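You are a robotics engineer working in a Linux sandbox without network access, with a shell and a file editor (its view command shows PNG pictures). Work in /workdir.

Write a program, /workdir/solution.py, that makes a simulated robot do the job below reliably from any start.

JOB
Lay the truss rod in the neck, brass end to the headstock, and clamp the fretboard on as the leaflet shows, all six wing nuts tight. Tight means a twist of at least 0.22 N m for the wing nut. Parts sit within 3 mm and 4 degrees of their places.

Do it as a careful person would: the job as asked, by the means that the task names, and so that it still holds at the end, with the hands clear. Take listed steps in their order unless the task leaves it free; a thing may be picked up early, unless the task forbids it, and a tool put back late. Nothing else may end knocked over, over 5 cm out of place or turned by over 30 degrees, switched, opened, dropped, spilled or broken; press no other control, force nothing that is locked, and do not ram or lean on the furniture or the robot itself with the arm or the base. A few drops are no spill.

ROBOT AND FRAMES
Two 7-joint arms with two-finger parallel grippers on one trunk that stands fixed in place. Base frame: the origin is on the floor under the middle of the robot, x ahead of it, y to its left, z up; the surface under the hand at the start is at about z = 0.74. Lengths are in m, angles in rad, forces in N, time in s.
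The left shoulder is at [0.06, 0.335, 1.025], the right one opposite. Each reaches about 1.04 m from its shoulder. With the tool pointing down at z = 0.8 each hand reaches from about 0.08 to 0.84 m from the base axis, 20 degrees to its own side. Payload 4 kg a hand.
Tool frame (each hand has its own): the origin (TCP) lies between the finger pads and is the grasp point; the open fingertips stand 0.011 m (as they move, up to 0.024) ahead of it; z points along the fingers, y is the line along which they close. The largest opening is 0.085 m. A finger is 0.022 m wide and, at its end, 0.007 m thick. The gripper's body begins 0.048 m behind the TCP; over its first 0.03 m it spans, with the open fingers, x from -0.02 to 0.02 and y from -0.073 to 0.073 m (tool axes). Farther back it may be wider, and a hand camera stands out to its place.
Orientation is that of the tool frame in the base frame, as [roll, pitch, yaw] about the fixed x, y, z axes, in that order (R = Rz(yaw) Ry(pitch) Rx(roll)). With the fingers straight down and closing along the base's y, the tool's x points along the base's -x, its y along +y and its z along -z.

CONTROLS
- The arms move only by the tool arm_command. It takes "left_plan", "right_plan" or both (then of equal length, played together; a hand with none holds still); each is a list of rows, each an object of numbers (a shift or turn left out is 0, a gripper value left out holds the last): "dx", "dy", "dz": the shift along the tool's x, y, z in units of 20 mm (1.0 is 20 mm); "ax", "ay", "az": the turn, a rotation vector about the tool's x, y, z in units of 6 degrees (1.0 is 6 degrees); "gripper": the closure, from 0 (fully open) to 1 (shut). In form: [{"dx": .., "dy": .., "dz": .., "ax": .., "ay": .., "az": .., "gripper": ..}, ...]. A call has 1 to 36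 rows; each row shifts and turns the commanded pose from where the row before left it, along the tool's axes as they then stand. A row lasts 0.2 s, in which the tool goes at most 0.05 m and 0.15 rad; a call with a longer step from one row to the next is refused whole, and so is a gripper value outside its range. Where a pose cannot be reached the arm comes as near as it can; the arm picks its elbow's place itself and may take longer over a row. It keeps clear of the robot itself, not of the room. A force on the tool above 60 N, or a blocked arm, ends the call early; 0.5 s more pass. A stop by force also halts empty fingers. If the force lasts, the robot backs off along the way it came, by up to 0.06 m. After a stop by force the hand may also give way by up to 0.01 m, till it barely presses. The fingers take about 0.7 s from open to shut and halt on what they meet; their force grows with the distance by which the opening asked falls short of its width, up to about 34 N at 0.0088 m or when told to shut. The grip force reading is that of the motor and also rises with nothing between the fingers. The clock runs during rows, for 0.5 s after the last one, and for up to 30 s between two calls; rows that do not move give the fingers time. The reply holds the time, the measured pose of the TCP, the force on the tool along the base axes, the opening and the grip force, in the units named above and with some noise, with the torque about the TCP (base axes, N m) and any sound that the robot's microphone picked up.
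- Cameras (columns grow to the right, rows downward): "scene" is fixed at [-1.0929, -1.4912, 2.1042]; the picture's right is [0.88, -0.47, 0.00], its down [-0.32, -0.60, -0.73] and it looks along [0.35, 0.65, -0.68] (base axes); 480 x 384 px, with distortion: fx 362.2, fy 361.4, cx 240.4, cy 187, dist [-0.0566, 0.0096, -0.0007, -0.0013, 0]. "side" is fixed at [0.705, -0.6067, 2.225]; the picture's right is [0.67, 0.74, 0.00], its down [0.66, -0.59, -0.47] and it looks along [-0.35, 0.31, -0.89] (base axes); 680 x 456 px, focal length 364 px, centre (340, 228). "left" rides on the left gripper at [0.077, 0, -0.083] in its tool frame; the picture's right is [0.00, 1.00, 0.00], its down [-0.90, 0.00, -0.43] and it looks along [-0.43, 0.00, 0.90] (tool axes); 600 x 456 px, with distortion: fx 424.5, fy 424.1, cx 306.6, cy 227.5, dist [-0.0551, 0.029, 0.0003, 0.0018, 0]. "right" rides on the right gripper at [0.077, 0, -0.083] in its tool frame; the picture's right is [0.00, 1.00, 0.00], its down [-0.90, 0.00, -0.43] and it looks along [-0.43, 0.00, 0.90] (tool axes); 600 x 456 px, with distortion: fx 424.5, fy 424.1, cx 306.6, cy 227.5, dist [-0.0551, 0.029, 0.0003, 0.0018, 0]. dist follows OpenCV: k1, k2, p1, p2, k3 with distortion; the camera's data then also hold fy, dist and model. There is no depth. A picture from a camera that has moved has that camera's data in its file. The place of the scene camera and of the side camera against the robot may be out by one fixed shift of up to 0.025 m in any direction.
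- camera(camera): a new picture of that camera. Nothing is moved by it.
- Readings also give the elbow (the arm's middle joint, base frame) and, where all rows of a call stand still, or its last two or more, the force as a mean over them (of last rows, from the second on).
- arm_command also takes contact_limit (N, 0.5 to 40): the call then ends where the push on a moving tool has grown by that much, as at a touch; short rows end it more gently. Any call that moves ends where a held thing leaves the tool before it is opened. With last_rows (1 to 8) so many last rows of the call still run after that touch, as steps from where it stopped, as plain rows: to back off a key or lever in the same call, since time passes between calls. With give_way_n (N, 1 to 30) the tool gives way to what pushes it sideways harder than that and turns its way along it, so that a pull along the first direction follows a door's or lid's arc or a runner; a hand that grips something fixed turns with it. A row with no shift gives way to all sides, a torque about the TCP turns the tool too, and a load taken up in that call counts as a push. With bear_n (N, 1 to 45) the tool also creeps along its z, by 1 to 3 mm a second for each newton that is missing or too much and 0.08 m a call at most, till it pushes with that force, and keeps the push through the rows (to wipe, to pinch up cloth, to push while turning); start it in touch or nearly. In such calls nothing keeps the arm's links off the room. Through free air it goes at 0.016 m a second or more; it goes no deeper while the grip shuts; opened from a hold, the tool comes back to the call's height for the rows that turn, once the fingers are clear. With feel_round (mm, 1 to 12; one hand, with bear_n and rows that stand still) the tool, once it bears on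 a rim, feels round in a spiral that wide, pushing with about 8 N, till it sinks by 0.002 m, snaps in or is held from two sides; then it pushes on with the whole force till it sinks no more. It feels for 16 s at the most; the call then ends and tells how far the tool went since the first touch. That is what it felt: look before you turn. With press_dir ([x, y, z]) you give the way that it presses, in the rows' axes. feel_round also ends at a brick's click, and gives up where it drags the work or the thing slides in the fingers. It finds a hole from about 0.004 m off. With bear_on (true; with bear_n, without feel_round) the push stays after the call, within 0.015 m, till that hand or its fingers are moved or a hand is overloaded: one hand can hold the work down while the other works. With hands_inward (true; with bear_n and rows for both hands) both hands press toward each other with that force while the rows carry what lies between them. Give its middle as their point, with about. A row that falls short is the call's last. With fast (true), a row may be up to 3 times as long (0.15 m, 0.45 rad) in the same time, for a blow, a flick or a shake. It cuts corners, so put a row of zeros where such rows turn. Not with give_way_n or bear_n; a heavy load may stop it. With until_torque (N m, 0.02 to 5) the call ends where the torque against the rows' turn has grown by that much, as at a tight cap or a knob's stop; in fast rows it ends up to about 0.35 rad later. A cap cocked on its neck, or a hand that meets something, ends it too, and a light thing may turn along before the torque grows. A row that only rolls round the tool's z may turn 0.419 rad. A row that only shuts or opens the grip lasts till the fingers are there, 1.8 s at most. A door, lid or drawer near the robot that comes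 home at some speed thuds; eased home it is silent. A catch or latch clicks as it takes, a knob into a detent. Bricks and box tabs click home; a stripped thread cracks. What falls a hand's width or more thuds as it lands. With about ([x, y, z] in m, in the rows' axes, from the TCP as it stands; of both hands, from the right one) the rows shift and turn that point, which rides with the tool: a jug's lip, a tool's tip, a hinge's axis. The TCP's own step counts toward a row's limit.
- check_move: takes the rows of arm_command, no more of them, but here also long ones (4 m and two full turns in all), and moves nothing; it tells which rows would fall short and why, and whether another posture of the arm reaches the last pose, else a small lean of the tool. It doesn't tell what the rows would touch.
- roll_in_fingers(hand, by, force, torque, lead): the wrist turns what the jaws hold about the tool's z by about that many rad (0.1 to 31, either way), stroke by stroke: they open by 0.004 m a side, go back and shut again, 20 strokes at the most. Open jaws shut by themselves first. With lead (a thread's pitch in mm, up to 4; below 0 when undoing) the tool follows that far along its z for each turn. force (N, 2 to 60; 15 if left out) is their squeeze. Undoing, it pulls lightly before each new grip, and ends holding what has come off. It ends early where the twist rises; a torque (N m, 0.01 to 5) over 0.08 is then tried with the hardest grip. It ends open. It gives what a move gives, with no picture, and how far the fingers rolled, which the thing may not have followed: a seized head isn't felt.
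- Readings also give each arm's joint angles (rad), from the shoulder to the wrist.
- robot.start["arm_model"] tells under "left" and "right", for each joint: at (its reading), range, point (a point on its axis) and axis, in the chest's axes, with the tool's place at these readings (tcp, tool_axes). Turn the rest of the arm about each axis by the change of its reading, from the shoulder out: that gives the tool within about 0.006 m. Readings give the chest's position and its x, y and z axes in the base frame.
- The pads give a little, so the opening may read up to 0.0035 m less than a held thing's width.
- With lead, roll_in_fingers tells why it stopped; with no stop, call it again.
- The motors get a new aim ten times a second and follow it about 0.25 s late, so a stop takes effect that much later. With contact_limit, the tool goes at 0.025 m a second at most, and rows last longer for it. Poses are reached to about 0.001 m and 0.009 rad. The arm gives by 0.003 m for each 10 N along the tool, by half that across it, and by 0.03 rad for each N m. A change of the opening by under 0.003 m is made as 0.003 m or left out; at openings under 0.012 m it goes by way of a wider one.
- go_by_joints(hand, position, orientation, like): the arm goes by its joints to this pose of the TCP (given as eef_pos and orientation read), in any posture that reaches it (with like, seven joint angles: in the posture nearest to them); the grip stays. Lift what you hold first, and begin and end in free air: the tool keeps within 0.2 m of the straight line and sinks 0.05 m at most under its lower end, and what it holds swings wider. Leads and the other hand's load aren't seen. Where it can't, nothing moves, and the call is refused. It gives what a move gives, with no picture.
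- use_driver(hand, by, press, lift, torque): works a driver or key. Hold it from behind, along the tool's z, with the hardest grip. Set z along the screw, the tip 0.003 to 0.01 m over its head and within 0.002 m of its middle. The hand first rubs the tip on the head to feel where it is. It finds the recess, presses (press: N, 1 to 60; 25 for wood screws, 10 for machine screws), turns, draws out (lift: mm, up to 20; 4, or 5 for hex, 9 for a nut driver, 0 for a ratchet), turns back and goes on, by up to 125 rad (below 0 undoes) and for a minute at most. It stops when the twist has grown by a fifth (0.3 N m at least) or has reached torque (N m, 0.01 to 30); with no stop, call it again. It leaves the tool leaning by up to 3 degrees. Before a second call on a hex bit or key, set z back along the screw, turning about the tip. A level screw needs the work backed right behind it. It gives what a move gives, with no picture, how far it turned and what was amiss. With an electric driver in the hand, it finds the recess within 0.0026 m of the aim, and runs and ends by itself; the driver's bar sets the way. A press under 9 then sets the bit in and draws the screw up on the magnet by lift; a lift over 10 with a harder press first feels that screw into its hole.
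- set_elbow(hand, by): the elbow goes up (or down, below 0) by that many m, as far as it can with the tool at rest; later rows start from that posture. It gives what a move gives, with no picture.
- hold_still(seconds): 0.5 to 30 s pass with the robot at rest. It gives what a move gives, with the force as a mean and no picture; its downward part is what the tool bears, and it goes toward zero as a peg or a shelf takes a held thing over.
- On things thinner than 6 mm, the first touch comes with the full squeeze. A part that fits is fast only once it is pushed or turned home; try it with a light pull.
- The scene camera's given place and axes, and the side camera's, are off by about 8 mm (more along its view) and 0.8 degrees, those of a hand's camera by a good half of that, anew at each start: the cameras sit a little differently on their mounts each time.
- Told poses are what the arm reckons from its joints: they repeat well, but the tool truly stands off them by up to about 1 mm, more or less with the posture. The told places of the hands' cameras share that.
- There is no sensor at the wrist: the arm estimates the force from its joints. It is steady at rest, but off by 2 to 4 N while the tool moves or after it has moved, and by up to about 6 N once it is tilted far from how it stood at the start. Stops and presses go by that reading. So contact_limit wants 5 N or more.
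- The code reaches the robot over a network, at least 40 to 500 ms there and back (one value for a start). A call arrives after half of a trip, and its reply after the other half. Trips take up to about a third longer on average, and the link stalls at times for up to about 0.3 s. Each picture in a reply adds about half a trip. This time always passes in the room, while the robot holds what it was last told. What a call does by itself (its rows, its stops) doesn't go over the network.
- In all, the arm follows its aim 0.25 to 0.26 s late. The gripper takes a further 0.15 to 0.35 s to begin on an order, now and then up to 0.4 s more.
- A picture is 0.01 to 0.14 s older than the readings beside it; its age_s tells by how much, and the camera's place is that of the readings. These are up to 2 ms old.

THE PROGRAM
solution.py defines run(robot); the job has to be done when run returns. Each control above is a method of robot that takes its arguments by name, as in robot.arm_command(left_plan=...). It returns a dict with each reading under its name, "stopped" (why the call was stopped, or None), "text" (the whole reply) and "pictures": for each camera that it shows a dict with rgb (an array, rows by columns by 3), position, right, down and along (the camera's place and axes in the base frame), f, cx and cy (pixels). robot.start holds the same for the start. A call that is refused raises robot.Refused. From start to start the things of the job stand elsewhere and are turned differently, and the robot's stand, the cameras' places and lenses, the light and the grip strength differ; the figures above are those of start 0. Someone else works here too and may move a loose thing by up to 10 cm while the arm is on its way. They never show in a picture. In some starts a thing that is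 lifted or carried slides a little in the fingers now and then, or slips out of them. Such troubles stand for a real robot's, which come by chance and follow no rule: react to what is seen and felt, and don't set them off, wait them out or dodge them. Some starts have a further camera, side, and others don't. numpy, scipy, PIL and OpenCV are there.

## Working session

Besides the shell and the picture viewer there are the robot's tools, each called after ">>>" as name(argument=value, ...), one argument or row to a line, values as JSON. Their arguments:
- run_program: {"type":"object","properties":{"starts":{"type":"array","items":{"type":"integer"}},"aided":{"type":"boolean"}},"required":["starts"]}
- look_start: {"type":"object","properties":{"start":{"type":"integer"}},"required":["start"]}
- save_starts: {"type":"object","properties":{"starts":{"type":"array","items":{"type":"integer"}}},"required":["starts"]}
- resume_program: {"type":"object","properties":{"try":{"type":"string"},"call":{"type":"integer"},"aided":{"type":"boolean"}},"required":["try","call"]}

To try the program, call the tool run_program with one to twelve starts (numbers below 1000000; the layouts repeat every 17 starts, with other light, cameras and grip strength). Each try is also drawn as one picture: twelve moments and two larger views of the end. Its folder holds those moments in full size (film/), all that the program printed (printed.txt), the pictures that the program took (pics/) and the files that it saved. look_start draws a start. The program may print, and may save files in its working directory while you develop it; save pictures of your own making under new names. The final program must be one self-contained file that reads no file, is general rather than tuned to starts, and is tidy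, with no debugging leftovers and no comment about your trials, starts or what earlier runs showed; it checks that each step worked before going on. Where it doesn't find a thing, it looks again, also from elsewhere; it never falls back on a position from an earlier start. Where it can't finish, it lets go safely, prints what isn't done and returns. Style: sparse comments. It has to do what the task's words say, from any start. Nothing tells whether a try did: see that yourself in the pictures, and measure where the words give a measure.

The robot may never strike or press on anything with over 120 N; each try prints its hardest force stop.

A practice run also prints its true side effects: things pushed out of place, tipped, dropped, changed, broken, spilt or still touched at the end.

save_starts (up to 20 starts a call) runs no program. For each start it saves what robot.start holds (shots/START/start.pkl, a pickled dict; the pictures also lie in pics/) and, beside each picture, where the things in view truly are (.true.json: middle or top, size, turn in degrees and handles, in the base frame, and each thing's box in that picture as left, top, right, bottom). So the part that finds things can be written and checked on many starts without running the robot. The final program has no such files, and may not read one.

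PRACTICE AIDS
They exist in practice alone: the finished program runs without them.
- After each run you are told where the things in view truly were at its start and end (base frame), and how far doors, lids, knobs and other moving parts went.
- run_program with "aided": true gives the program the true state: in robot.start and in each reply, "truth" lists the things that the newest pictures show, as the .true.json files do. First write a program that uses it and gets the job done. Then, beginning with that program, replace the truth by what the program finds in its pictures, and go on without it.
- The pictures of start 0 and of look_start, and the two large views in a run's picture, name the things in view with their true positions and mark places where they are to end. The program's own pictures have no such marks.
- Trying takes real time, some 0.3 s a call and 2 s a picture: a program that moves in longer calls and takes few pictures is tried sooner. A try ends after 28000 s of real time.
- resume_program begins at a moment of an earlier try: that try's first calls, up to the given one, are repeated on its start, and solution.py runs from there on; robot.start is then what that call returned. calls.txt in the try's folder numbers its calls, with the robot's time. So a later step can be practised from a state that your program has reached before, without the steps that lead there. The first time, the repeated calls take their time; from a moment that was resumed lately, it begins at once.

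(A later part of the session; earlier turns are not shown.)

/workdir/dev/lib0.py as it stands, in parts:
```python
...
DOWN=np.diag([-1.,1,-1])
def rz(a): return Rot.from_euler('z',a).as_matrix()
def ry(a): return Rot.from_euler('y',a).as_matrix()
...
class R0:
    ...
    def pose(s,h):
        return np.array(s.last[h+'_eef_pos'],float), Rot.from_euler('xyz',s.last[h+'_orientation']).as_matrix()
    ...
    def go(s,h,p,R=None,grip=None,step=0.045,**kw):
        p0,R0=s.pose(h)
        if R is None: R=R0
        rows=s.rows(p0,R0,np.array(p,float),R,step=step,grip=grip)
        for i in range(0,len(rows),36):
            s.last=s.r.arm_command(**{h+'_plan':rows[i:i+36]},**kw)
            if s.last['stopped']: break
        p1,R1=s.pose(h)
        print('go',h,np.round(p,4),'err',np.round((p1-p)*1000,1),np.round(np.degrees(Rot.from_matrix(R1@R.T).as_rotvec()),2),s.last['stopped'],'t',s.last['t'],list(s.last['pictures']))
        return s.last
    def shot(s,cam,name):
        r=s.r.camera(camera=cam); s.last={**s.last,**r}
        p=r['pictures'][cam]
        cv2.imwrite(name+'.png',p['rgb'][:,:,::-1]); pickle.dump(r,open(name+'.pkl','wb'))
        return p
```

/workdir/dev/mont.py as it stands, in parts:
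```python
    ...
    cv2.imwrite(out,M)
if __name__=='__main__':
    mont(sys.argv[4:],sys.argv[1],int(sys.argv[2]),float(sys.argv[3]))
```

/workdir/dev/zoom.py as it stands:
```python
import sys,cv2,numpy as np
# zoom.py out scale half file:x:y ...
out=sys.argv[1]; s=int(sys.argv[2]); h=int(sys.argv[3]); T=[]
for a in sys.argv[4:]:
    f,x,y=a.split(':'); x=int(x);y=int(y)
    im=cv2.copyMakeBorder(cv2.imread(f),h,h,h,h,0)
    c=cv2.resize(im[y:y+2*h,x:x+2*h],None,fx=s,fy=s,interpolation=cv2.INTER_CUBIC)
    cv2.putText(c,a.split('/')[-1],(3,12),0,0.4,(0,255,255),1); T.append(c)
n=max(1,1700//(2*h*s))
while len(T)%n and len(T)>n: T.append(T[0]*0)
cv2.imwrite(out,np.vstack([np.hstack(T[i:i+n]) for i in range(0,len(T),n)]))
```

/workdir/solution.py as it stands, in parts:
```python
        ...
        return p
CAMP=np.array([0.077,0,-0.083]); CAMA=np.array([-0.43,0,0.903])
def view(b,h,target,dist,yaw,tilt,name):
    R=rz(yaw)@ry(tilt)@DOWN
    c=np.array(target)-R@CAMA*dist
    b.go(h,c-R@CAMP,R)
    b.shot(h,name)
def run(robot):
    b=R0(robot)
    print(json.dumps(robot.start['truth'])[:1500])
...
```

```bash
cd /workdir; python3 - <<'E'
s=open('dev/lib0.py').read()
s=s.replace("pickle.dump(r,open(name+'.pkl','wb'))","pickle.dump(s.last,open(name+'.pkl','wb'))")
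s=s.replace("print('go',h,np.round(p,4),'err',np.round((p1-p)*1000,1),np.round(np.degrees(Rot.from_matrix(R1@R.T).as_rotvec()),2),s.last['stopped'],'t',s.last['t'],list(s.last['pictures']))",
"if np.linalg.norm(p1-p)>0.004 or s.last['stopped']: print('go',h,np.round(p,4),'err',np.round((p1-p)*1000,1),np.round(np.degrees(Rot.from_matrix(R1@R.T).as_rotvec()),2),s.last['stopped'],'t',s.last['t'],[l for l in s.last['text'].split(chr(10)) if not l.startswith(('left_','right_','chest'))])")
s+='''
CAMP=np.array([0.077,0,-0.083]); CAMA=np.array([-0.43,0,0.903])
def view(b,h,target,dist,yaw,tilt,name):
    R=rz(yaw)@ry(tilt)@DOWN
    c=np.array(target)-R@CAMA*dist
    b.go(h,c-R@CAMP,R)
    b.shot(h,name)
'''
open('dev/lib0.py','w').write(s)
E
cat dev/lib0.py > solution.py; cat >> solution.py <<'E'
def run(robot):
    b=R0(robot)
    b.go('right',[0.40,-0.45,1.05])
    k=0
    for y in [0.0,0.13,0.26,0.39]:
        view(b,'left',[0.60,y,0.78],0.28,0,0.2,'L%02d'%k);k+=1
    for y in [0.5,0.40,0.29,0.16]:
        view(b,'left',[0.68,y,0.76],0.22,0,0.0,'L%02d'%k);k+=1
    for yaw,tilt,d,y in [(0.8,0.0,0.25,.25),(1.57,0.0,0.25,.25),(1.57,0.4,0.25,.25),(2.4,0.3,0.3,.25),(3.1,0.44,0.25,.45),(3.1,0.44,0.25,.3),(3.1,0.44,0.25,.15),(3.1,0.44,0.25,.0),(3.1,0.0,0.3,.25),(4,0.,0.3,.25),(4.7,0.,0.3,.25)]:
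        view(b,'left',[0.62,y,0.77],d,yaw,tilt,'L%02d'%k);k+=1
    b.go('left',[0.45,0.35,1.0],rz(3)@DOWN)
    b.go('left',[0.35,0.45,1.05],rz(1.5)@DOWN,grip=0)
    k=0
    for t,d,yaw,tilt in [([0.6,-0.2,0.76],0.3,0,0.1),([0.6,-0.1,0.76],0.3,0,0.1),([0.65,0.05,0.76],0.3,0,-0.1),([0.6,-0.1,0.75],0.25,-0.8,0.0),([0.6,-0.1,0.75],0.25,-1.57,0.0),([0.62,-0.1,0.75],0.25,-2.3,0.3),([0.72,-0.3,0.75],0.2,-3.1,0.44),([0.75,-0.15,0.75],0.2,-3.1,0.44),([0.62,0.05,0.75],0.25,-3.1,0.44),([0.6,-0.1,0.75],0.3,-3.1,0.2),([0.6,-0.1,0.75],0.3,-4,0.0),([0.6,-0.1,0.75],0.3,-4.7,0.0),([0.58,-0.26,0.757],0.2,-3.1,0.44),([0.433,-0.005,0.748],0.16,-2.5,0.44),([0.433,-0.005,0.748],0.16,-2.5,-0.4),([0.433,-0.005,0.748],0.15,-0.94,0.44),([0.433,-0.005,0.748],0.15,-0.94,-0.4)]:
        view(b,'right',t,d,yaw,tilt,'R%02d'%k);k+=1
    p,R=b.pose('right')
    print(robot.check_move(right_plan=[dict(dx=-30)])['text'])
    print(robot.check_move(right_plan=[dict(dx=-1)]))
E
```

```text
(no output)
```

>>> run_program(
  starts=[0],
  aided=true,
)

```text
start 0: the program ran to its end; ended at 98 s after 77 calls; force stops 0; side effects: none; picture: runs/005_start0/film.png
truly, at the start (base frame, m): blue truss rod middle [0.773, 0.376, 0.745], turned -89.0 degrees; slotted rosewood fretboard middle [0.697, 0.354, 0.76], turned -86.0 degrees; long maple caul middle [0.689, -0.137, 0.752], turned -92.0 degrees; brass locating pin middle [0.604, -0.231, 0.766], turned -88.0 degrees; brass locating pin middle [0.606, -0.287, 0.766], turned -88.0 degrees; red clamp bar middle [0.758, 0.031, 0.746], turned -8.0 degrees; red clamp bar middle [0.759, -0.156, 0.746], turned 0.0 degrees; red clamp bar middle [0.879, -0.212, 0.746], turned 5.0 degrees; wing nut middle [0.433, -0.005, 0.748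], turned -54.0 degrees; wing nut middle [0.694, -0.403, 0.748], turned 45.0 degrees; wing nut middle [0.761, -0.27, 0.748], turned 4.0 degrees; wing nut middle [0.545, -0.194, 0.757], turned -39.0 degrees; wing nut middle [0.774, -0.331, 0.748], turned 120.0 degrees; wing nut board middle [0.557, -0.261, 0.75], turned -88.0 degrees; neck clamping jig middle [0.557, 0.19, 0.79], turned -90.0 degrees; short brace middle [0.567, -0.564, 0.745], turned 0.0 degrees
truly, at the end (base frame, m): blue truss rod middle [0.773, 0.376, 0.745], turned -89.0 degrees; slotted rosewood fretboard middle [0.697, 0.354, 0.76], turned -86.0 degrees; long maple caul middle [0.689, -0.137, 0.752], turned -92.0 degrees; red clamp bar middle [0.758, 0.031, 0.746], turned -8.0 degrees; red clamp bar middle [0.759, -0.156, 0.746], turned 0.0 degrees; red clamp bar middle [0.879, -0.212, 0.746], turned 5.0 degrees; wing nut middle [0.433, -0.005, 0.748], turned -54.0 degrees; wing nut middle [0.694, -0.403, 0.748], turned 45.0 degrees; wing nut middle [0.761, -0.27, 0.748], turned 4.0 degrees; wing nut middle [0.545, -0.194, 0.757], turned -39.0 degrees; wing nut middle [0.774, -0.331, 0.748], turned 120.0 degrees; neck clamping jig middle [0.557, 0.19, 0.79], turned -90.0 degrees; wing nut board middle [0.557, -0.261, 0.75], turned -88.0 degrees; fretboard rest middle [0.697, 0.354, 0.748], turned -86.0 degrees
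every row is in reach
{'stopped': None, 'text': 'every row is in reach', 'every row is in reach': '', 'truth': [{'name': 'blue truss rod', 'centre': [0.773, 0.376, 0.745], 'size': [0.425, 0.006, 0.009], 'yaw': -89.0, 'tilt': 0, 'foot_top_z': [0.74, 0.749]}, {'name': 'slotted rosewood fretboard', 'centre': [0.697, 0.354, 0.76], 'size': [0.47, 0.057, 0.006], 'yaw': -86.0, 'tilt': 0, 'foot_top_z': [0.757, 0.763]}, {'name': 'long maple caul', 'centre': [0.689, -0.137, 0.752], 'size': [0.44, 0.05, 0.024], 'yaw': -92.0, 'tilt': 0, 'foot_top_z': [0.74, 0.764]}, {'name': 'red clamp bar', 'centre': [0.758, 0.031, 0.746], 'size': [0.025, 0.124, 0.012], 'yaw': -8.0, 'tilt': 0, 'foot_top_z': [0.74, 0.752]}, {'name': 'red clamp bar', 'centre': [0.759, -0.156, 0.746], 'size': [0.025, 0.124, 0.012], 'yaw': 0.0, 'tilt': 0, 'foot_top_z': [0.74, 0.752]}, {'name': 'red clamp bar', 'centre': [0.879, -0.212, 0.746], 'size': [0.025, 0.124, 0.012], 'yaw': 5.0, 'tilt': 0, 'foot_top_z': [0.74, 0.752]}, {'name': 'wing nut', 'centre': [0.433, -0.005, 0.748], 'size': [0.039, 0.017, 0.021], 'yaw': -54.0, 'tilt': 90, 'foot_top_z': [0.74, 0.757]}, {'name': 'wing nut', 'centre': [0.694, -0.403, 0.748], 'size': [0.039, 0.017, 0.021], 'yaw': 45.0, 'tilt': 90, 'foot_top_z': [0.74, 0.757]}, {'name': 'wing nut', 'centre': [0.761, -0.27, 0.748], 'size': [0.039, 0.017, 0.021], 'yaw': 4.0, 'tilt': 90, 'foot_top_z': [0.74, 0.757]}, {'name': 'wing nut', 'centre': [0.545, -0.194, 0.757], 'size': [0.039, 0.017, 0.021], 'yaw': -39.0, 'tilt': 90, 'foot_top_z': [0.743, 0.771]}, {'name': 'wing nut', 'centre': [0.774, -0.331, 0.748], 'size': [0.039, 0.017, 0.021], 'yaw': 120.0, 'tilt': 90, 'foot_top_z': [0.74, 0.757]}, {'name': 'neck clamping jig', 'centre': [0.557, 0.19, 0.79], 'size': [0.68, 0.13, 0.101], 'yaw': -90.0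, 'tilt': 0, 'foot_top_z': [0.74, 0.841]}, {'name': 'wing nut board', 'centre': [0.557, -0.261, 0.75], 'size': [0.17, 0.14, 0.021], 'yaw': -88.0, 'tilt': 0, 'foot_top_z': [0.74, 0.761]}, {'name': 'fretboard rest', 'centre': [0.697, 0.354, 0.748], 'size': [0.3, 0.068, 0.017], 'yaw': -86.0, 'tilt': 0, 'foot_top_z': [0.74, 0.757]}], 'pictures': {}}
```

```bash
cd /workdir; cat > dev/t1.py <<'E'
import pickle,glob,numpy as np
from scipy.spatial.transform import Rotation as Rot
np.set_printoptions(precision=2,suppress=True,linewidth=200)
def mount(r,h):
    p=r['pictures'][h]; R=Rot.from_euler('xyz',r[h+'_orientation']).as_matrix()
    C=np.array([p['right'],p['down'],p['along']]).T
    return R.T@(p['position']-np.array(r[h+'_eef_pos']))*1000, Rot.from_matrix(R.T@C).as_euler('zyx',degrees=True)
st=pickle.load(open('shots/0/start.pkl','rb'))
def fk(m,q):
    R=np.eye(3);t=np.zeros(3)
    for i in range(7):
        a=np.array(m['axis'][i]);a/=np.linalg.norm(a);c=np.array(m['point'][i])
        Ri=Rot.from_rotvec(a*(q[i]-m['at'][i])).as_matrix()
        t=R@(c-Ri@c)+t;R=R@Ri
    return R@np.array(m['tcp'])+t+np.array(st['chest position']), R@np.array(m['tool_axes']).T
for h,pre in (('left','L'),('right','R')):
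  for f in sorted(glob.glob(f'runs/005_start0/{pre}*.pkl')):
    r=pickle.load(open(f,'rb'))
    p,R=fk(st['arm_model'][h],r[h+'_joint angles'])
    print(f[-7:-4],*mount(r,h),(p-r[h+'_eef_pos'])*1000,np.array(r[h+'_joint angles']))
E
python3 dev/t1.py
```

```text
L00 [ 77.62  -0.59 -82.49] [ 89.96 -25.64  -0.  ] [-0.55 -0.61  0.82] [ 0.41  1.1  -0.56  0.42  0.37  1.84  2.49]
L01 [ 76.72  -0.09 -82.97] [ 89.89 -25.48  -0.16] [-0.21  0.36  0.13] [ 0.11  0.91 -0.59  0.87  0.35  1.64  2.59]
L02 [ 77.25  -0.93 -83.01] [ 90.07 -25.6    0.03] [-0.54 -0.13  0.07] [-0.14  0.83 -0.6   1.02  0.37  1.58  2.77]
L03 [ 77.19  -0.96 -82.86] [ 89.89 -25.54  -0.21] [-0.21 -0.89 -0.34] [-0.35  0.83 -0.59  1.02  0.4   1.59  2.99]
L04 [ 77.61  -1.52 -83.01] [ 90.08 -25.65   0.03] [ 0.14 -0.21  0.53] [-0.57  1.02 -0.79  0.99  0.68  1.36  3.06]
L05 [ 77.1   -0.48 -83.4 ] [ 90.1  -25.59   0.18] [-0.3   0.56 -0.21] [-0.44  0.98 -0.79  1.09  0.66  1.31  2.87]
L06 [ 77.26  -1.28 -83.45] [ 90.08 -25.65   0.25] [-0.1   0.63 -0.25] [-0.26  0.97 -0.77  1.1   0.64  1.3   2.7 ]
L07 [ 77.84  -1.24 -83.55] [ 90.21 -25.57   0.29] [-0.45 -0.07 -0.62] [-0.01  1.01 -0.75  0.99  0.62  1.34  2.53]
L08 [ 77.7   -0.38 -83.06] [ 90.18 -25.52   0.18] [-0.12 -0.15  0.02] [-0.15  0.77 -0.64  1.32  0.46  1.21  1.82]
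L09 [ 77.6    0.45 -84.3 ] [ 90.2  -25.4    0.33] [ 0.07  0.61 -0.01] [-0.03  0.78 -0.44  1.21  0.32  1.23  1.16]
L10 [ 77.82   0.12 -82.62] [ 90.06 -25.49   0.05] [ 0.15 -0.93 -0.13] [-0.45  0.83 -0.65  1.27  0.07  1.14  1.52]
L11 [ 77.18   1.24 -83.42] [ 90.14 -25.37   0.11] [-0.07 -0.09 -0.47] [-0.21  0.54 -0.37  1.49  0.01  0.9   0.64]
L12 [ 76.91   0.52 -83.2 ] [ 90.08 -25.39   0.14] [-0.   -0.4  -0.18] [-0.47  0.47 -0.21  1.85 -0.14  0.42  0.46]
L13 [ 76.27   0.5  -83.65] [ 90.05 -25.35  -0.04] [-0.26 -0.48  0.04] [ 0.09  0.41  0.04  1.92 -0.02  0.37  0.  ]
L14 [ 76.08   1.43 -83.22] [ 90.15 -25.46  -0.07] [-0.31  0.    0.31] [ 0.58  0.48  0.25  1.81  0.08  0.45 -0.41]
L15 [ 76.18   0.65 -82.81] [ 90.09 -25.34  -0.07] [-0.02  0.16 -0.02] [ 0.88  0.64  0.32  1.52  0.1   0.64 -0.68]
L16 [ 76.35   0.85 -82.86] [ 90.   -25.37   0.06] [-0.15 -0.79  0.22] [ 0.18  0.81  0.13  0.92 -0.1   1.41 -0.04]
L17 [ 75.99   0.4  -82.97] [ 90.08 -25.4   -0.02] [0.36 0.64 0.26] [ 0.21  0.76  0.32  1.03 -0.22  1.38 -0.79]
L18 [ 76.1   -0.42 -83.3 ] [ 90.12 -25.53   0.04] [ 0.09 -0.28 -0.18] [ 0.29  0.69  0.48  1.2  -0.31  1.32 -1.4 ]
R00 [ 75.69  -1.91 -83.29] [ 90.06 -25.57   0.01] [-0.14  0.3   0.07] [-0.24  0.89 -1.09  1.22  0.7   1.53  2.4 ]
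R01 [ 75.6   -2.16 -83.66] [ 90.06 -25.66  -0.11] [-0.55  0.42 -0.03] [-0.01  0.95 -1.06  1.06  0.71  1.58  2.28]
R02 [ 75.38  -2.26 -82.32] [ 90.16 -25.81  -0.28] [-0.43  0.22 -0.06] [ 0.33  1.   -0.97  0.9   0.85  1.49  2.1 ]
R03 [ 74.83  -0.32 -83.26] [ 90.   -25.51   0.  ] [-0.51  1.1  -0.24] [ 0.06  0.92 -0.86  1.22  0.68  1.28  1.45]
R04 [ 75.03   1.14 -83.65] [ 90.13 -25.46  -0.03] [-0.04 -0.36  0.5 ] [ 0.15  0.92 -0.69  1.09  0.56  1.31  0.79]
R05 [ 76.11   3.19 -83.27] [ 89.92 -25.5   -0.01] [-0.11 -0.14  0.51] [-0.06  0.73 -0.63  1.49  0.4   0.78  0.21]
R06 [ 78.07   0.83 -83.02] [ 89.94 -25.34  -0.09] [-0.04 -0.98 -0.21] [-0.08  0.72 -0.2   1.64  0.35  0.36 -0.3 ]
R07 [ 78.33   1.64 -82.56] [ 90.05 -25.42  -0.08] [0.42 0.02 0.74] [ 0.29  0.81 -0.05  1.42  0.33  0.5  -0.54]
R08 [ 77.99   1.91 -82.65] [ 90.02 -25.37  -0.08] [ 0.2  -0.86 -0.2 ] [ 0.8   0.72  0.07  1.42  0.37  0.69 -0.96]
R09 [ 77.77   1.79 -82.25] [ 90.03 -25.48  -0.06] [-0.23 -0.79 -0.68] [ 0.37  0.65 -0.11  1.3   0.17  1.02 -0.49]
R10 [ 78.96   0.17 -83.6 ] [ 90.02 -25.43   0.05] [ 0.07 -0.02  0.32] [ 0.35  0.79  0.08  1.02 -0.06  1.34 -1.14]
R11 [ 78.88  -1.34 -83.11] [ 89.95 -25.43  -0.06] [-0.17 -1.17 -0.55] [ 0.44  0.7   0.25  1.2  -0.17  1.26 -1.76]
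R12 [ 78.17   1.61 -82.89] [ 90.06 -25.44   0.  ] [-0.2  -0.84  0.36] [ 0.19  0.48  0.02  2.1   0.47  0.13 -0.59]
R13 [ 77.39   1.76 -82.65] [ 90.05 -25.46  -0.07] [-0.53  0.36  0.3 ] [ 0.88  0.57  0.17  2.25  0.43 -0.12 -0.55]
R14 [ 76.71   2.08 -83.25] [ 90.09 -25.49  -0.02] [-0.28 -0.11  0.  ] [ 0.65  1.02 -0.12  1.06  0.06  1.46 -0.1 ]
R15 [ 75.18   0.24 -84.15] [ 90.2  -25.58   0.1 ] [0.01 0.11 0.28] [-0.07  0.99 -0.79  1.62  0.29  0.8   1.52]
R16 [ 75.14  -0.4  -82.14] [ 90.03 -25.63  -0.02] [-0.35 -0.46 -0.49] [ 0.8   0.84 -0.27  1.55  0.67  1.04  0.77]
```

```bash
cd /workdir; cat > dev/geo.py <<'E'
import pickle,glob,numpy as np,cv2
from scipy.spatial.transform import Rotation as Rot
from scipy.optimize import least_squares
from scipy import ndimage as ndi
np.set_printoptions(precision=2,suppress=True,linewidth=200)
MP=np.array([0.077,0,-0.083]); MR=Rot.from_euler('zyx',[90,-25.5,0],degrees=True).as_matrix()
class V:
    def __init__(s,r,h,src='cam'):
        p=r['pictures'][h]; s.rgb=p['rgb']; s.K=np.array([[p['f'],0,p['cx']],[0,p['fy'],p['cy']],[0,0,1]]); s.d=np.array(p['dist'],float)
        if src=='cam':
            s.R0=Rot.from_matrix(np.array([p['right'],p['down'],p['along']]).T).as_matrix(); s.p0=np.array(p['position'])
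        else:
            R=Rot.from_euler('xyz',r[h+'_orientation']).as_matrix(); s.R0=R@MR; s.p0=np.array(r[h+'_eef_pos'])+R@MP
        s.set(np.zeros(6))
    def set(s,e):
        s.R=s.R0@Rot.from_rotvec(e[3:]).as_matrix(); s.p=s.p0+s.R0@e[:3]
    def proj(s,P):
        c=(np.atleast_2d(P)-s.p)@s.R; x=c[:,0]/c[:,2]; y=c[:,1]/c[:,2]; r2=x*x+y*y; k1,k2,p1,p2,k3=s.d
        g=1+k1*r2+k2*r2*r2
        return np.c_[s.K[0,0]*(x*g+2*p1*x*y+p2*(r2+2*x*x))+s.K[0,2], s.K[1,1]*(y*g+p1*(r2+2*y*y)+2*p2*x*y)+s.K[1,2]]
    def ray(s,uv):
        n=cv2.undistortPoints(np.array(uv,float).reshape(-1,1,2),s.K,s.d).reshape(-1,2)
        return np.c_[n,np.ones(len(n))]@s.R.T
    def hit(s,uv,z):
        d=s.ray(uv); return s.p+d*((z-s.p[2])/d[:,2])[:,None]
    def ortho(s,c,z,w,h,res):
        X,Y=np.meshgrid(c[0]+(np.arange(h)-(h-1)/2)*res,c[1]+(np.arange(w)-(w-1)/2)*res,indexing='ij')
        uv=s.proj(np.c_[X.ravel(),Y.ravel(),np.full(X.size,z)]).reshape(h,w,2).astype(np.float32)
        return cv2.remap(s.rgb,uv[...,0],uv[...,1],cv2.INTER_CUBIC)
def blob(v,P,r,sign,search=0.009):
    res=0.0002;n=int(2*(search+2*r)/res)|1
    uv=v.proj(P)[0]
    if not(15<uv[0]<585 and 15<uv[1]<440) or ((P-v.p)@v.R[:,2]<0.05): return None
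    if uv[1]>305 and (uv[0]<180 or uv[0]>435): return None
    g=v.ortho(P,P[2],n,n,res).astype(np.float32).mean(2)
    k=int(1.5*r/res); yy,xx=np.mgrid[-k:k+1,-k:k+1]; rr=np.hypot(xx,yy)*res
    t=(sign*(rr<r)).astype(np.float32); t=cv2.GaussianBlur(t,(0,0),1.5)
    m=cv2.matchTemplate(g,t,cv2.TM_CCOEFF_NORMED); _,sc,_,(j,i)=cv2.minMaxLoc(m)
    if sc<0.8: return None
    c=np.array([i+k,j+k],float)
    for it in range(2):
        a=np.linspace(0,2*np.pi,48,endpoint=False); rs=np.arange(0.55*r,1.45*r,res/2)/res
        pr=ndi.map_coordinates(ndi.gaussian_filter(g,1.0),[c[0]+np.cos(a)[:,None]*rs,c[1]+np.sin(a)[:,None]*rs],order=1)
        dg=np.clip(-sign*np.gradient(pr,axis=1),0,None); w=np.clip(dg-0.5*dg.max(1,keepdims=True),0,None)+1e-9
        re=(w*rs).sum(1)/w.sum(1)
        s=least_squares(lambda x:x[0]*np.cos(a)+x[1]*np.sin(a)+x[2]-re,[0,0,re.mean()],loss='soft_l1',f_scale=0.5).x
        c+=s[:2]
    Q=np.array([P[0]+(c[0]-(n-1)/2)*res,P[1]+(c[1]-(n-1)/2)*res,P[2]])
    return v.proj(Q)[0],s[2]*res
E
cat > dev/t2.py <<'E'
import sys; sys.path.insert(0,'dev')
from geo import *
v=V(pickle.load(open('runs/004_start0/L02.pkl','rb')),'left')
print(v.hit([[534,205]],0.78)*1000,v.hit([[302,381],[321,396],[358,394],[400,391],[558,381]],0.763)*1000)
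v=V(pickle.load(open('runs/004_start0/L00.pkl','rb')),'left')
print(v.hit([[255,196]],0.78)*1000,v.hit([[448,398]],0.764)*1000,v.hit([[242,441],[353,436],[462,448]],0.752)*1000)
v=V(pickle.load(open('runs/004_start0/L06.pkl','rb')),'left')
print(v.hit([[44,222],[53,257],[161,234],[251,229],[353,224],[468,218],[551,235]],0.763)*1000)
v=V(pickle.load(open('runs/004_start0/R05.pkl','rb')),'right')
print(v.hit([[227,136]],0.764)*1000,v.hit([[493,302]],0.752)*1000)
E
python3 dev/t2.py
```

```text
[[575.8  300.06 780.  ]] [[700.11 157.43 763.  ]
 [711.47 170.67 763.  ]
 [710.02 196.49 763.  ]
 [707.92 225.81 763.  ]
 [701.62 337.31 763.  ]]
[[551.89 -90.81 780.  ]] [[710.92  52.03 764.  ]] [[ 759.99 -110.79  752.  ]
 [ 754.46  -19.05  752.  ]
 [ 766.43   72.02  752.  ]]
[[696.75 281.97 763.  ]
 [716.63 282.75 763.  ]
 [703.17 343.2  763.  ]
 [700.21 390.27 763.  ]
 [697.28 442.53 763.  ]
 [693.78 501.24 763.  ]
 [702.91 546.31 763.  ]]
[[ 673.9  -331.22  764.  ]] [[ 761.88 -204.45  752.  ]]
```

```bash
cd /workdir; cat > dev/t3.py <<'E'
import sys; sys.path.insert(0,'dev')
from geo import *
pts={'nH':([575.8,300,780],2.8,-1),'nh':([551.9,-90.8,780],2.8,-1),'fh':([700.1,157.4,763],2.8,-1),'fH':([702.9,546.3,763],2.8,-1),
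'd0':([711.5,170.7,763],3,1),'d1':([710,196.5,763],3,1),'d2':([707.9,225.8,763],3,1),'d3a':([696.7,282,763],3,1),'d3b':([716.6,282.7,763],3,1),'d4':([703,343,763],3,1),'d5':([700.2,390.3,763],3,1),'d6':([697.3,442.5,763],3,1),'d7':([693.8,501.2,763],3,1),
'cH':([710.9,52,764],3,-1),'ch':([680,-335,764],3,-1),'b0':([760,-110.8,752],4.5,-1),'b1':([754.5,-19,752],4.5,-1),'b2':([766,72,752],4.5,-1),'b3':([761,-204.5,752],4.5,-1)}
names=list(pts)
out={}
for h,pre in (('left','L'),('right','R')):
  rs=[pickle.load(open(f,'rb')) for f in sorted(glob.glob(f'runs/005_start0/{pre}*.pkl'))]
  for src in ('cam','tcp'):
    vs=[V(r,h,src) for r in rs]
    P=np.array([pts[n][0] for n in names])/1000.; e=np.zeros(6)
    for it in range(3):
        obs=[]
        for i,v in enumerate(vs):
            v.set(e)
            for j,n in enumerate(names):
                b=blob(v,P[j],pts[n][1]/1000,pts[n][2],0.009 if it==0 else 0.004)
                if b: obs.append((i,j,b[0],b[1]))
        P0=P.copy()
        def res(x):
            for v in vs: v.set(x[:6])
            Q=x[6:].reshape(-1,3)
            return np.r_[np.concatenate([vs[i].proj(Q[j])[0]-uv for i,j,uv,_ in obs]),(Q-P0).ravel()*5]
        s=least_squares(res,np.r_[e,P.ravel()],loss='soft_l1',f_scale=1,x_scale=0.001)
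        e=s.x[:6];P=s.x[6:].reshape(-1,3)
    r=res(s.x)[:2*len(obs)].reshape(-1,2)
    print(h,src,len(obs),'rms',np.sqrt((r**2).sum(1).mean()),'med',np.median(np.linalg.norm(r,axis=1)),e[:3]*1000,np.degrees(e[3:]))
    if src=='cam' or 1:
        for j,n in enumerate(names):
            o=[b for i,jj,uv,b in obs if jj==j]
            if len(o)>2 and (src=='cam' or n[0]=='n'): print('   ',n,P[j]*1000,len(o),'dia %.2f'%(np.median(o)*2000))
        print('   per view',[np.round(r[[k for k,o in enumerate(obs) if o[0]==i]].mean(0),1).tolist() for i in range(len(vs)) if any(o[0]==i for o in obs)])
    out[h,src]=e
pickle.dump(out,open('dev/cal0.pkl','wb'))
E
python3 dev/t3.py
```

```text
left cam 144 rms 0.5112242324734406 med 0.4416554301164107 [-0.   -5.78 -5.67] [ 0.    0.06 -0.33]
    nH [568.3  299.47 786.74] 11 dia 5.54
    fh [696.94 158.72 762.23] 11 dia 5.81
    fH [696.05 549.2  761.67] 3 dia 5.73
    d0 [708.21 171.98 762.35] 14 dia 6.18
    d1 [706.48 198.64 762.26] 13 dia 6.18
    d2 [704.56 228.62 762.23] 13 dia 6.15
    d3a [691.24 279.95 762.24] 14 dia 6.16
    d3b [711.2  281.21 762.21] 14 dia 6.18
    d4 [697.23 342.26 762.16] 14 dia 6.17
    d5 [694.18 389.88 762.14] 11 dia 6.19
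    d6 [690.78 443.29 761.94] 7 dia 6.14
    d7 [687.   503.28 761.94] 3 dia 6.12
    cH [707.75  56.65 762.15] 6 dia 6.66
    b1 [752.16 -16.17 749.97] 3 dia 9.60
    b2 [763.97  76.81 750.71] 5 dia 9.48
   per view [[0.3, -0.1], [0.4, 0.2], [0.2, -0.2], [0.3, -0.0], [0.3, -0.2], [0.2, -0.1], [-0.1, 0.3], [-0.0, -0.1], [-0.2, 0.3], [-0.4, -0.3], [-0.3, 0.2], [-0.0, -0.1], [0.7, 0.2], [0.5, -0.3], [0.7, 0.1], [0.1, 0.1], [-0.5, 0.2], [-0.5, -0.0], [-0.7, -0.3]]
left tcp 144 rms 1.3872986237398592 med 0.8378091850080511 [-1.22 -5.67 -5.68] [-0.02  0.21 -0.4 ]
    nH [568.31 300.12 787.01] 11 dia 5.54
   per view [[1.4, -0.1], [3.5, 0.2], [0.7, 0.1], [2.0, -0.6], [-0.5, -1.1], [0.5, 0.1], [-1.1, 1.0], [-0.6, -0.3], [-0.3, 0.4], [-1.5, 0.4], [0.3, 0.2], [0.3, -0.4], [0.0, -0.0], [0.7, -0.1], [2.2, 0.7], [0.5, -1.1], [-0.7, 0.2], [-0.4, -0.6], [-1.0, -0.3]]
right cam 42 rms 0.23432531565580686 med 0.1423082083069165 [-2.53 -0.78 -3.05] [0.53 0.28 0.21]
    nh [546.55 -91.62 787.62] 9 dia 5.78
    cH [709.77  55.09 763.2 ] 4 dia 6.73
    b0 [ 760.59 -111.13  751.96] 8 dia 9.73
    b1 [753.75 -17.8  751.84] 6 dia 9.72
    b3 [ 760.46 -205.08  751.79] 5 dia 9.84
   per view [[0.0, 0.3], [0.1, -0.4], [-0.1, 0.1], [-0.0, -0.0], [0.3, 0.0], [-0.1, 0.1], [-0.0, 0.0], [-0.0, -0.0], [-0.1, 0.0], [0.0, -0.1], [0.2, 0.0], [-0.1, -0.1], [-0.1, -0.0]]
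right tcp 41 rms 0.880068462387354 med 0.5436679702941519 [-3.61 -0.69 -2.22] [0.5  0.54 0.29]
    nh [545.17 -89.75 787.84] 9 dia 5.73
   per view [[-0.2, -0.2], [0.0, 0.2], [0.4, 0.4], [-0.7, -1.2], [-0.6, -0.1], [0.8, 1.0], [-1.9, -0.0], [-0.3, -0.2], [0.3, -0.0], [0.1, 0.2], [-0.6, 0.2], [0.4, -1.0]]
```

```bash
cd /workdir; cat dev/lib0.py > solution.py; cat >> solution.py <<'E'
np.set_printoptions(precision=2,suppress=True,linewidth=200)
def run(robot):
    b=R0(robot); h='right'
    P=np.array([0.40,-0.15,0.80]); R=rz(-1.5)@DOWN
    def show(tag):
        p,Q=b.pose(h); print(tag,b.last['t'],(p-P)*1000,np.degrees(Rot.from_matrix(Q@R.T).as_rotvec()),b.last[h+'_ft_force'],b.last[h+'_ft_torque'],b.last['stopped'] or '')
    b.go(h,P,R); show('arrive')
    for i in range(2):
        b.last=robot.hold_still(seconds=0.5); show('hold')
    for i in range(2):
        b.last=robot.arm_command(right_plan=[{}]); show('zero')
    for i in range(4):
        b.last=robot.arm_command(right_plan=[dict(dy=0.015)]); show('x+.3')
    for i in range(4):
        b.last=robot.arm_command(right_plan=[dict(dy=-0.015)]); show('x-.3')
    for i in range(3):
        b.last=robot.arm_command(right_plan=[dict(az=0.02)]); show('yaw-.12')
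    for i in range(4):
        b.go(h,P,R); show('again')
    b.last=robot.arm_command(right_plan=[dict(gripper=1)]); show('shut')
    b.last=robot.arm_command(right_plan=[dict(dz=0.25)]*10,contact_limit=6); show('touch'); print(b.last['text'])
    b.last=robot.hold_still(seconds=0.5); show('hold')
    b.last=robot.arm_command(right_plan=[{}]); show('zero')
    for i in range(5):
        b.last=robot.arm_command(right_plan=[dict(dz=0.05)]); show('down1')
    for i in range(8):
        b.last=robot.arm_command(right_plan=[dict(dz=-0.05)]); show('up1')
    b.last=robot.arm_command(right_plan=[{}]*8,bear_n=6); show('bear'); print(b.last['text'][-300:])
    b.go(h,P,R); show('back')
E
```

```text
(no output)
```

>>> run_program(
  starts=[0],
  aided=true,
)

```text
start 0: the program ran to its end; ended at 44 s after 39 calls; force stops 0; side effects: none; picture: runs/006_start0/film.png
truly, at the start (base frame, m): blue truss rod middle [0.773, 0.376, 0.745], turned -89.0 degrees; slotted rosewood fretboard middle [0.697, 0.354, 0.76], turned -86.0 degrees; long maple caul middle [0.689, -0.137, 0.752], turned -92.0 degrees; brass locating pin middle [0.604, -0.231, 0.766], turned -88.0 degrees; brass locating pin middle [0.606, -0.287, 0.766], turned -88.0 degrees; red clamp bar middle [0.758, 0.031, 0.746], turned -8.0 degrees; red clamp bar middle [0.759, -0.156, 0.746], turned 0.0 degrees; red clamp bar middle [0.879, -0.212, 0.746], turned 5.0 degrees; wing nut middle [0.433, -0.005, 0.748], turned -54.0 degrees; wing nut middle [0.694, -0.403, 0.748], turned 45.0 degrees; wing nut middle [0.761, -0.27, 0.748], turned 4.0 degrees; wing nut middle [0.545, -0.194, 0.757], turned -39.0 degrees; wing nut middle [0.774, -0.331, 0.748], turned 120.0 degrees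; wing nut board middle [0.557, -0.261, 0.75], turned -88.0 degrees; neck clamping jig middle [0.557, 0.19, 0.79], turned -90.0 degrees; short brace middle [0.567, -0.564, 0.745], turned 0.0 degrees
truly, at the end (base frame, m): blue truss rod middle [0.773, 0.376, 0.745], turned -89.0 degrees; slotted rosewood fretboard middle [0.697, 0.354, 0.76], turned -86.0 degrees; long maple caul middle [0.689, -0.137, 0.752], turned -92.0 degrees; red clamp bar middle [0.758, 0.031, 0.746], turned -8.0 degrees; red clamp bar middle [0.759, -0.156, 0.746], turned 0.0 degrees; red clamp bar middle [0.879, -0.212, 0.746], turned 5.0 degrees; wing nut middle [0.433, -0.005, 0.748], turned -54.0 degrees; wing nut middle [0.694, -0.403, 0.748], turned 45.0 degrees; wing nut middle [0.761, -0.27, 0.748], turned 4.0 degrees; wing nut middle [0.32, -0.107, 0.748], turned -87.0 degrees; wing nut middle [0.545, -0.194, 0.757], turned -39.0 degrees; wing nut middle [0.774, -0.331, 0.748], turned 120.0 degrees; wing nut board middle [0.557, -0.261, 0.75], turned -88.0 degrees; neck clamping jig middle [0.557, 0.19, 0.79], turned -90.0 degrees
1, 0.241, 1.354, 2.429]
left_elbow: [0.213, 0.3348, 1.4172]
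right_eef_pos: [0.4001, -0.1495, 0.764]
right_orientation: [-3.138, 0.0, 1.642]
right_ft_force: [-1.3, -2.1, 2.7]
right_ft_torque: [0.27, -0.18, 0.08]
right_width: 0.0
right_grip_force: 26.3
right_joint angles: [0.188, 0.705, -0.417, 2.049, 0.571, 0.506, 0.616]
right_elbow: [0.327, -0.285, 1.3472]
right joints allow a turn about the tool's z of: [5.411, -2.967]
chest position: [-0.0001, 0.0, 1.0249]
chest axes: [[1.0, 0.0, 0.0], [0.0, 1.0, 0.0], [0.0, 0.0, 1.0]]
stopped in row 9 (right hand): the force on the tool changed by as much as was asked; the commanded pose now lies on the row's line, as far along as the tool got
hold 27.2 [  0.2   0.5 -36. ] [-0.13  0.2   0.02] [-1.2, -2.1, 2.2] [0.26, -0.18, 0.08] 
zero 28.2 [  0.2   0.5 -36. ] [-0.13  0.2   0.02] [-1.2, -2.0, 2.2] [0.24, -0.19, 0.08] 
down1 29.1 [  0.2   0.5 -36. ] [-0.01  0.21  0.02] [-1.7, -2.4, 4.6] [0.26, -0.19, 0.09] 
down1 30.1 [  0.2   0.5 -36. ] [-0.01  0.21  0.02] [-2.1, -2.7, 7.0] [0.25, -0.19, 0.08] 
down1 31.1 [  0.2   0.5 -36. ] [-0.01  0.09  0.02] [-2.7, -3.1, 9.6] [0.25, -0.18, 0.08] 
down1 32.0 [  0.2   0.5 -36. ] [-0.12  0.08  0.02] [-3.0, -3.4, 11.8] [0.24, -0.14, 0.08] 
down1 33.0 [  0.2   0.5 -36. ] [-0.01  0.09  0.02] [-3.5, -3.6, 14.5] [0.23, -0.14, 0.07] 
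up1 33.9 [  0.2   0.5 -36. ] [-0.12  0.08  0.02] [-3.1, -3.3, 11.9] [0.23, -0.16, 0.08] 
up1 34.9 [  0.2   0.5 -36. ] [-0.01  0.21  0.14] [-2.5, -3.0, 9.4] [0.24, -0.16, 0.07] 
up1 35.8 [  0.2   0.5 -36. ] [-0.01  0.21  0.14] [-2.0, -2.8, 7.1] [0.26, -0.18, 0.07] 
up1 36.8 [  0.2   0.5 -36. ] [-0.01  0.21  0.14] [-1.6, -2.5, 4.7] [0.26, -0.18, 0.09] 
up1 37.7 [  0.2   0.5 -36. ] [-0.01  0.21  0.02] [-1.1, -2.2, 2.4] [0.25, -0.19, 0.08] 
up1 38.7 [  0.3   0.2 -35. ] [-0.13  0.2   0.02] [0.2, -1.2, 1.2] [0.11, -0.03, 0.05] 
up1 39.6 [  0.3   0.2 -33.9] [-0.13  0.2   0.02] [2.0, -0.9, 1.0] [0.05, 0.18, 0.04] 
up1 40.6 [  0.3   0.4 -33. ] [-0.13  0.2   0.02] [-0.8, -0.4, -0.3] [-0.01, -0.19, 0.03] 
bear 42.9 [  0.2  -0.2 -36.2] [-0.01  0.21  0.14] [-0.5, -1.9, 7.7] [0.11, 0.06, 0.12] 
grip_force: 26.5
right_joint angles: [0.188, 0.703, -0.417, 2.051, 0.571, 0.504, 0.616]
right_elbow: [0.3272, -0.2851, 1.347]
right joints allow a turn about the tool's z of: [5.411, -2.967]
chest position: [-0.0002, 0.0, 1.0249]
chest axes: [[1.0, 0.0, 0.0001], [0.0, 1.0, 0.0], [-0.0001, 0.0, 1.0]]
back 43.9 [-0.2  0.1 -1.6] [ 0.15 -0.48  0.14] [-0.6, -0.9, -0.7] [0.04, -0.24, -0.05]
```

```bash
cd /workdir; head -24 runs/006_start0/printed.txt
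```

```text
arrive 3.0 [-1.2 -0.5 -0.6] [-0.14  0.31  0.02] [-0.2, 0.1, 0.4] [-0.13, -0.25, 0.15] 
hold 4.2 [-0.8 -0.5 -0.3] [-0.13  0.2   0.02] [0.0, 0.1, 0.6] [-0.13, -0.24, 0.15] 
hold 5.5 [-0.8 -0.5 -0.3] [-0.13  0.2   0.02] [0.0, 0.0, 0.6] [-0.1, -0.23, 0.14] 
zero 6.4 [-0.8 -0.5 -0.3] [-0.13  0.2   0.02] [-0.1, 0.1, 0.6] [-0.12, -0.25, 0.13] 
zero 7.4 [-0.8 -0.5 -0.3] [-0.13  0.2   0.02] [0.0, 0.1, 0.6] [-0.12, -0.24, 0.15] 
x+.3 8.3 [-0.8 -0.5 -0.3] [-0.13  0.2   0.02] [0.0, 0.0, 0.6] [-0.1, -0.24, 0.15] 
x+.3 9.3 [ 0.6  0.2 -0.2] [-0.01  0.21  0.02] [-0.1, -2.6, 0.5] [0.24, -0.2, 0.14] 
x+.3 10.2 [ 0.2  0.  -0.1] [-0.13  0.2   0.02] [0.2, -1.0, 0.9] [-0.02, -0.18, 0.13] 
x+.3 11.2 [ 0.1  0.  -0.2] [-0.13  0.2   0.02] [0.2, -1.0, 1.0] [-0.02, -0.19, 0.12] 
x-.3 12.1 [ 0.2  0.  -0.2] [-0.13  0.2   0.02] [0.1, -1.1, 1.0] [0.0, -0.19, 0.11] 
x-.3 13.1 [ 0.1  0.  -0.2] [-0.13  0.2   0.02] [0.1, -1.0, 0.9] [-0.01, -0.19, 0.12] 
x-.3 14.1 [ 0.2  0.  -0.2] [-0.13  0.2   0.02] [0.1, -1.1, 0.9] [0.0, -0.19, 0.11] 
x-.3 15.0 [ 0.1  0.  -0.2] [-0.13  0.2   0.02] [0.1, -1.1, 0.9] [0.0, -0.19, 0.13] 
yaw-.12 15.9 [ 0.1  0.  -0.2] [-0.13  0.2   0.02] [0.1, -1.1, 1.0] [-0.01, -0.19, 0.13] 
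yaw-.12 16.9 [ 0.1  0.  -0.2] [-0.13  0.2   0.02] [0.1, -1.1, 1.0] [0.01, -0.19, 0.13] 
yaw-.12 17.9 [-0.3  0.2 -0.2] [-0.13  0.2  -0.49] [0.4, -0.4, 1.7] [-0.03, -0.15, 0.19] 
again 18.8 [-0.3  0.3 -0.3] [ 0.41 -0.06  0.14] [-1.1, -2.1, 1.3] [0.27, -0.33, 0.17] 
again 19.8 [ 0.1 -0.9  0.9] [-0.27 -0.23  0.02] [1.1, -0.6, 0.2] [0.0, 0.03, 0.05] 
again 20.7 [ 0.3  0.3 -0.6] [-0.01  0.21  0.02] [0.0, -1.6, 0.7] [0.16, -0.17, 0.16] 
again 21.7 [0.1 0.1 0.2] [-0.13  0.2   0.02] [-0.4, -0.6, 0.9] [0.04, -0.22, 0.11] 
shut 23.4 [0.  0.1 0.2] [-0.13  0.2   0.02] [-0.4, -0.5, 0.7] [0.03, -0.22, 0.11] 
touch 26.0 [  0.1   0.5 -36. ] [-0.01  0.21  0.02] [-1.3, -2.1, 2.7] [0.27, -0.18, 0.08] stopped in row 9 (right hand): the force on the tool changed by as much as was asked; the commanded pose now lies on the row's line, as far along as the tool got
t: 26.0
left_eef_pos: [0.4411, 0.1291, 1.0413]
```

```bash
cd /workdir
cat > dev/t4.py <<'E'
import sys; sys.path.insert(0,'dev')
from geo import *
cal=pickle.load(open('dev/cal0.pkl','rb'))
def L(n,run='005'):
    h='left' if n[0]!='R' else 'right'
    v=V(pickle.load(open(f'runs/{run}_start0/{n}.pkl','rb')),h); v.set(cal[h,'cam']); return v
def grid(v,c,z,w,h,res,step=0.01):
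    im=v.ortho(np.array(c),z,w,h,res)[:,:,::-1].copy()
    for k in range(-40,41):
        j=int(round((w-1)/2+k*step/res)); i=int(round((h-1)/2+k*step/res))
        if 0<=j<w: cv2.line(im,(j,0),(j,8),(0,255,255),1); cv2.putText(im,'%d'%round((c[1]+k*step)*1000),(j-10,20),0,0.35,(0,255,255),1); im[::6,j]=(255,255,0)
        if 0<=i<h: cv2.line(im,(0,i),(8,i),(0,255,255),1); cv2.putText(im,'%d'%round((c[0]+k*step)*1000),(10,i+4),0,0.35,(0,255,255),1); im[i,::6]=(255,255,0)
    return im
if __name__=='__main__':
    a=grid(L('L00','004'),[0.557,-0.09],0.7867,800,500,0.0002)
    b=grid(L('L16','004'),[0.557,0.30],0.7867,800,500,0.0002)
    c=grid(L('R12'),[0.58,-0.24],0.761,800,500,0.0002)
    d=grid(L('R15'),[0.434,-0.007],0.750,800,500,0.00008,0.005)
    cv2.imwrite('view/a.png',np.vstack([np.hstack([a,b]),np.hstack([c,d])]))
E
python3 dev/t4.py; python3 dev/zoom.py view/b.png 3 70 runs/005_start0/R1{3,4,5,6}.png:306:228
```

```text
(no output)
```

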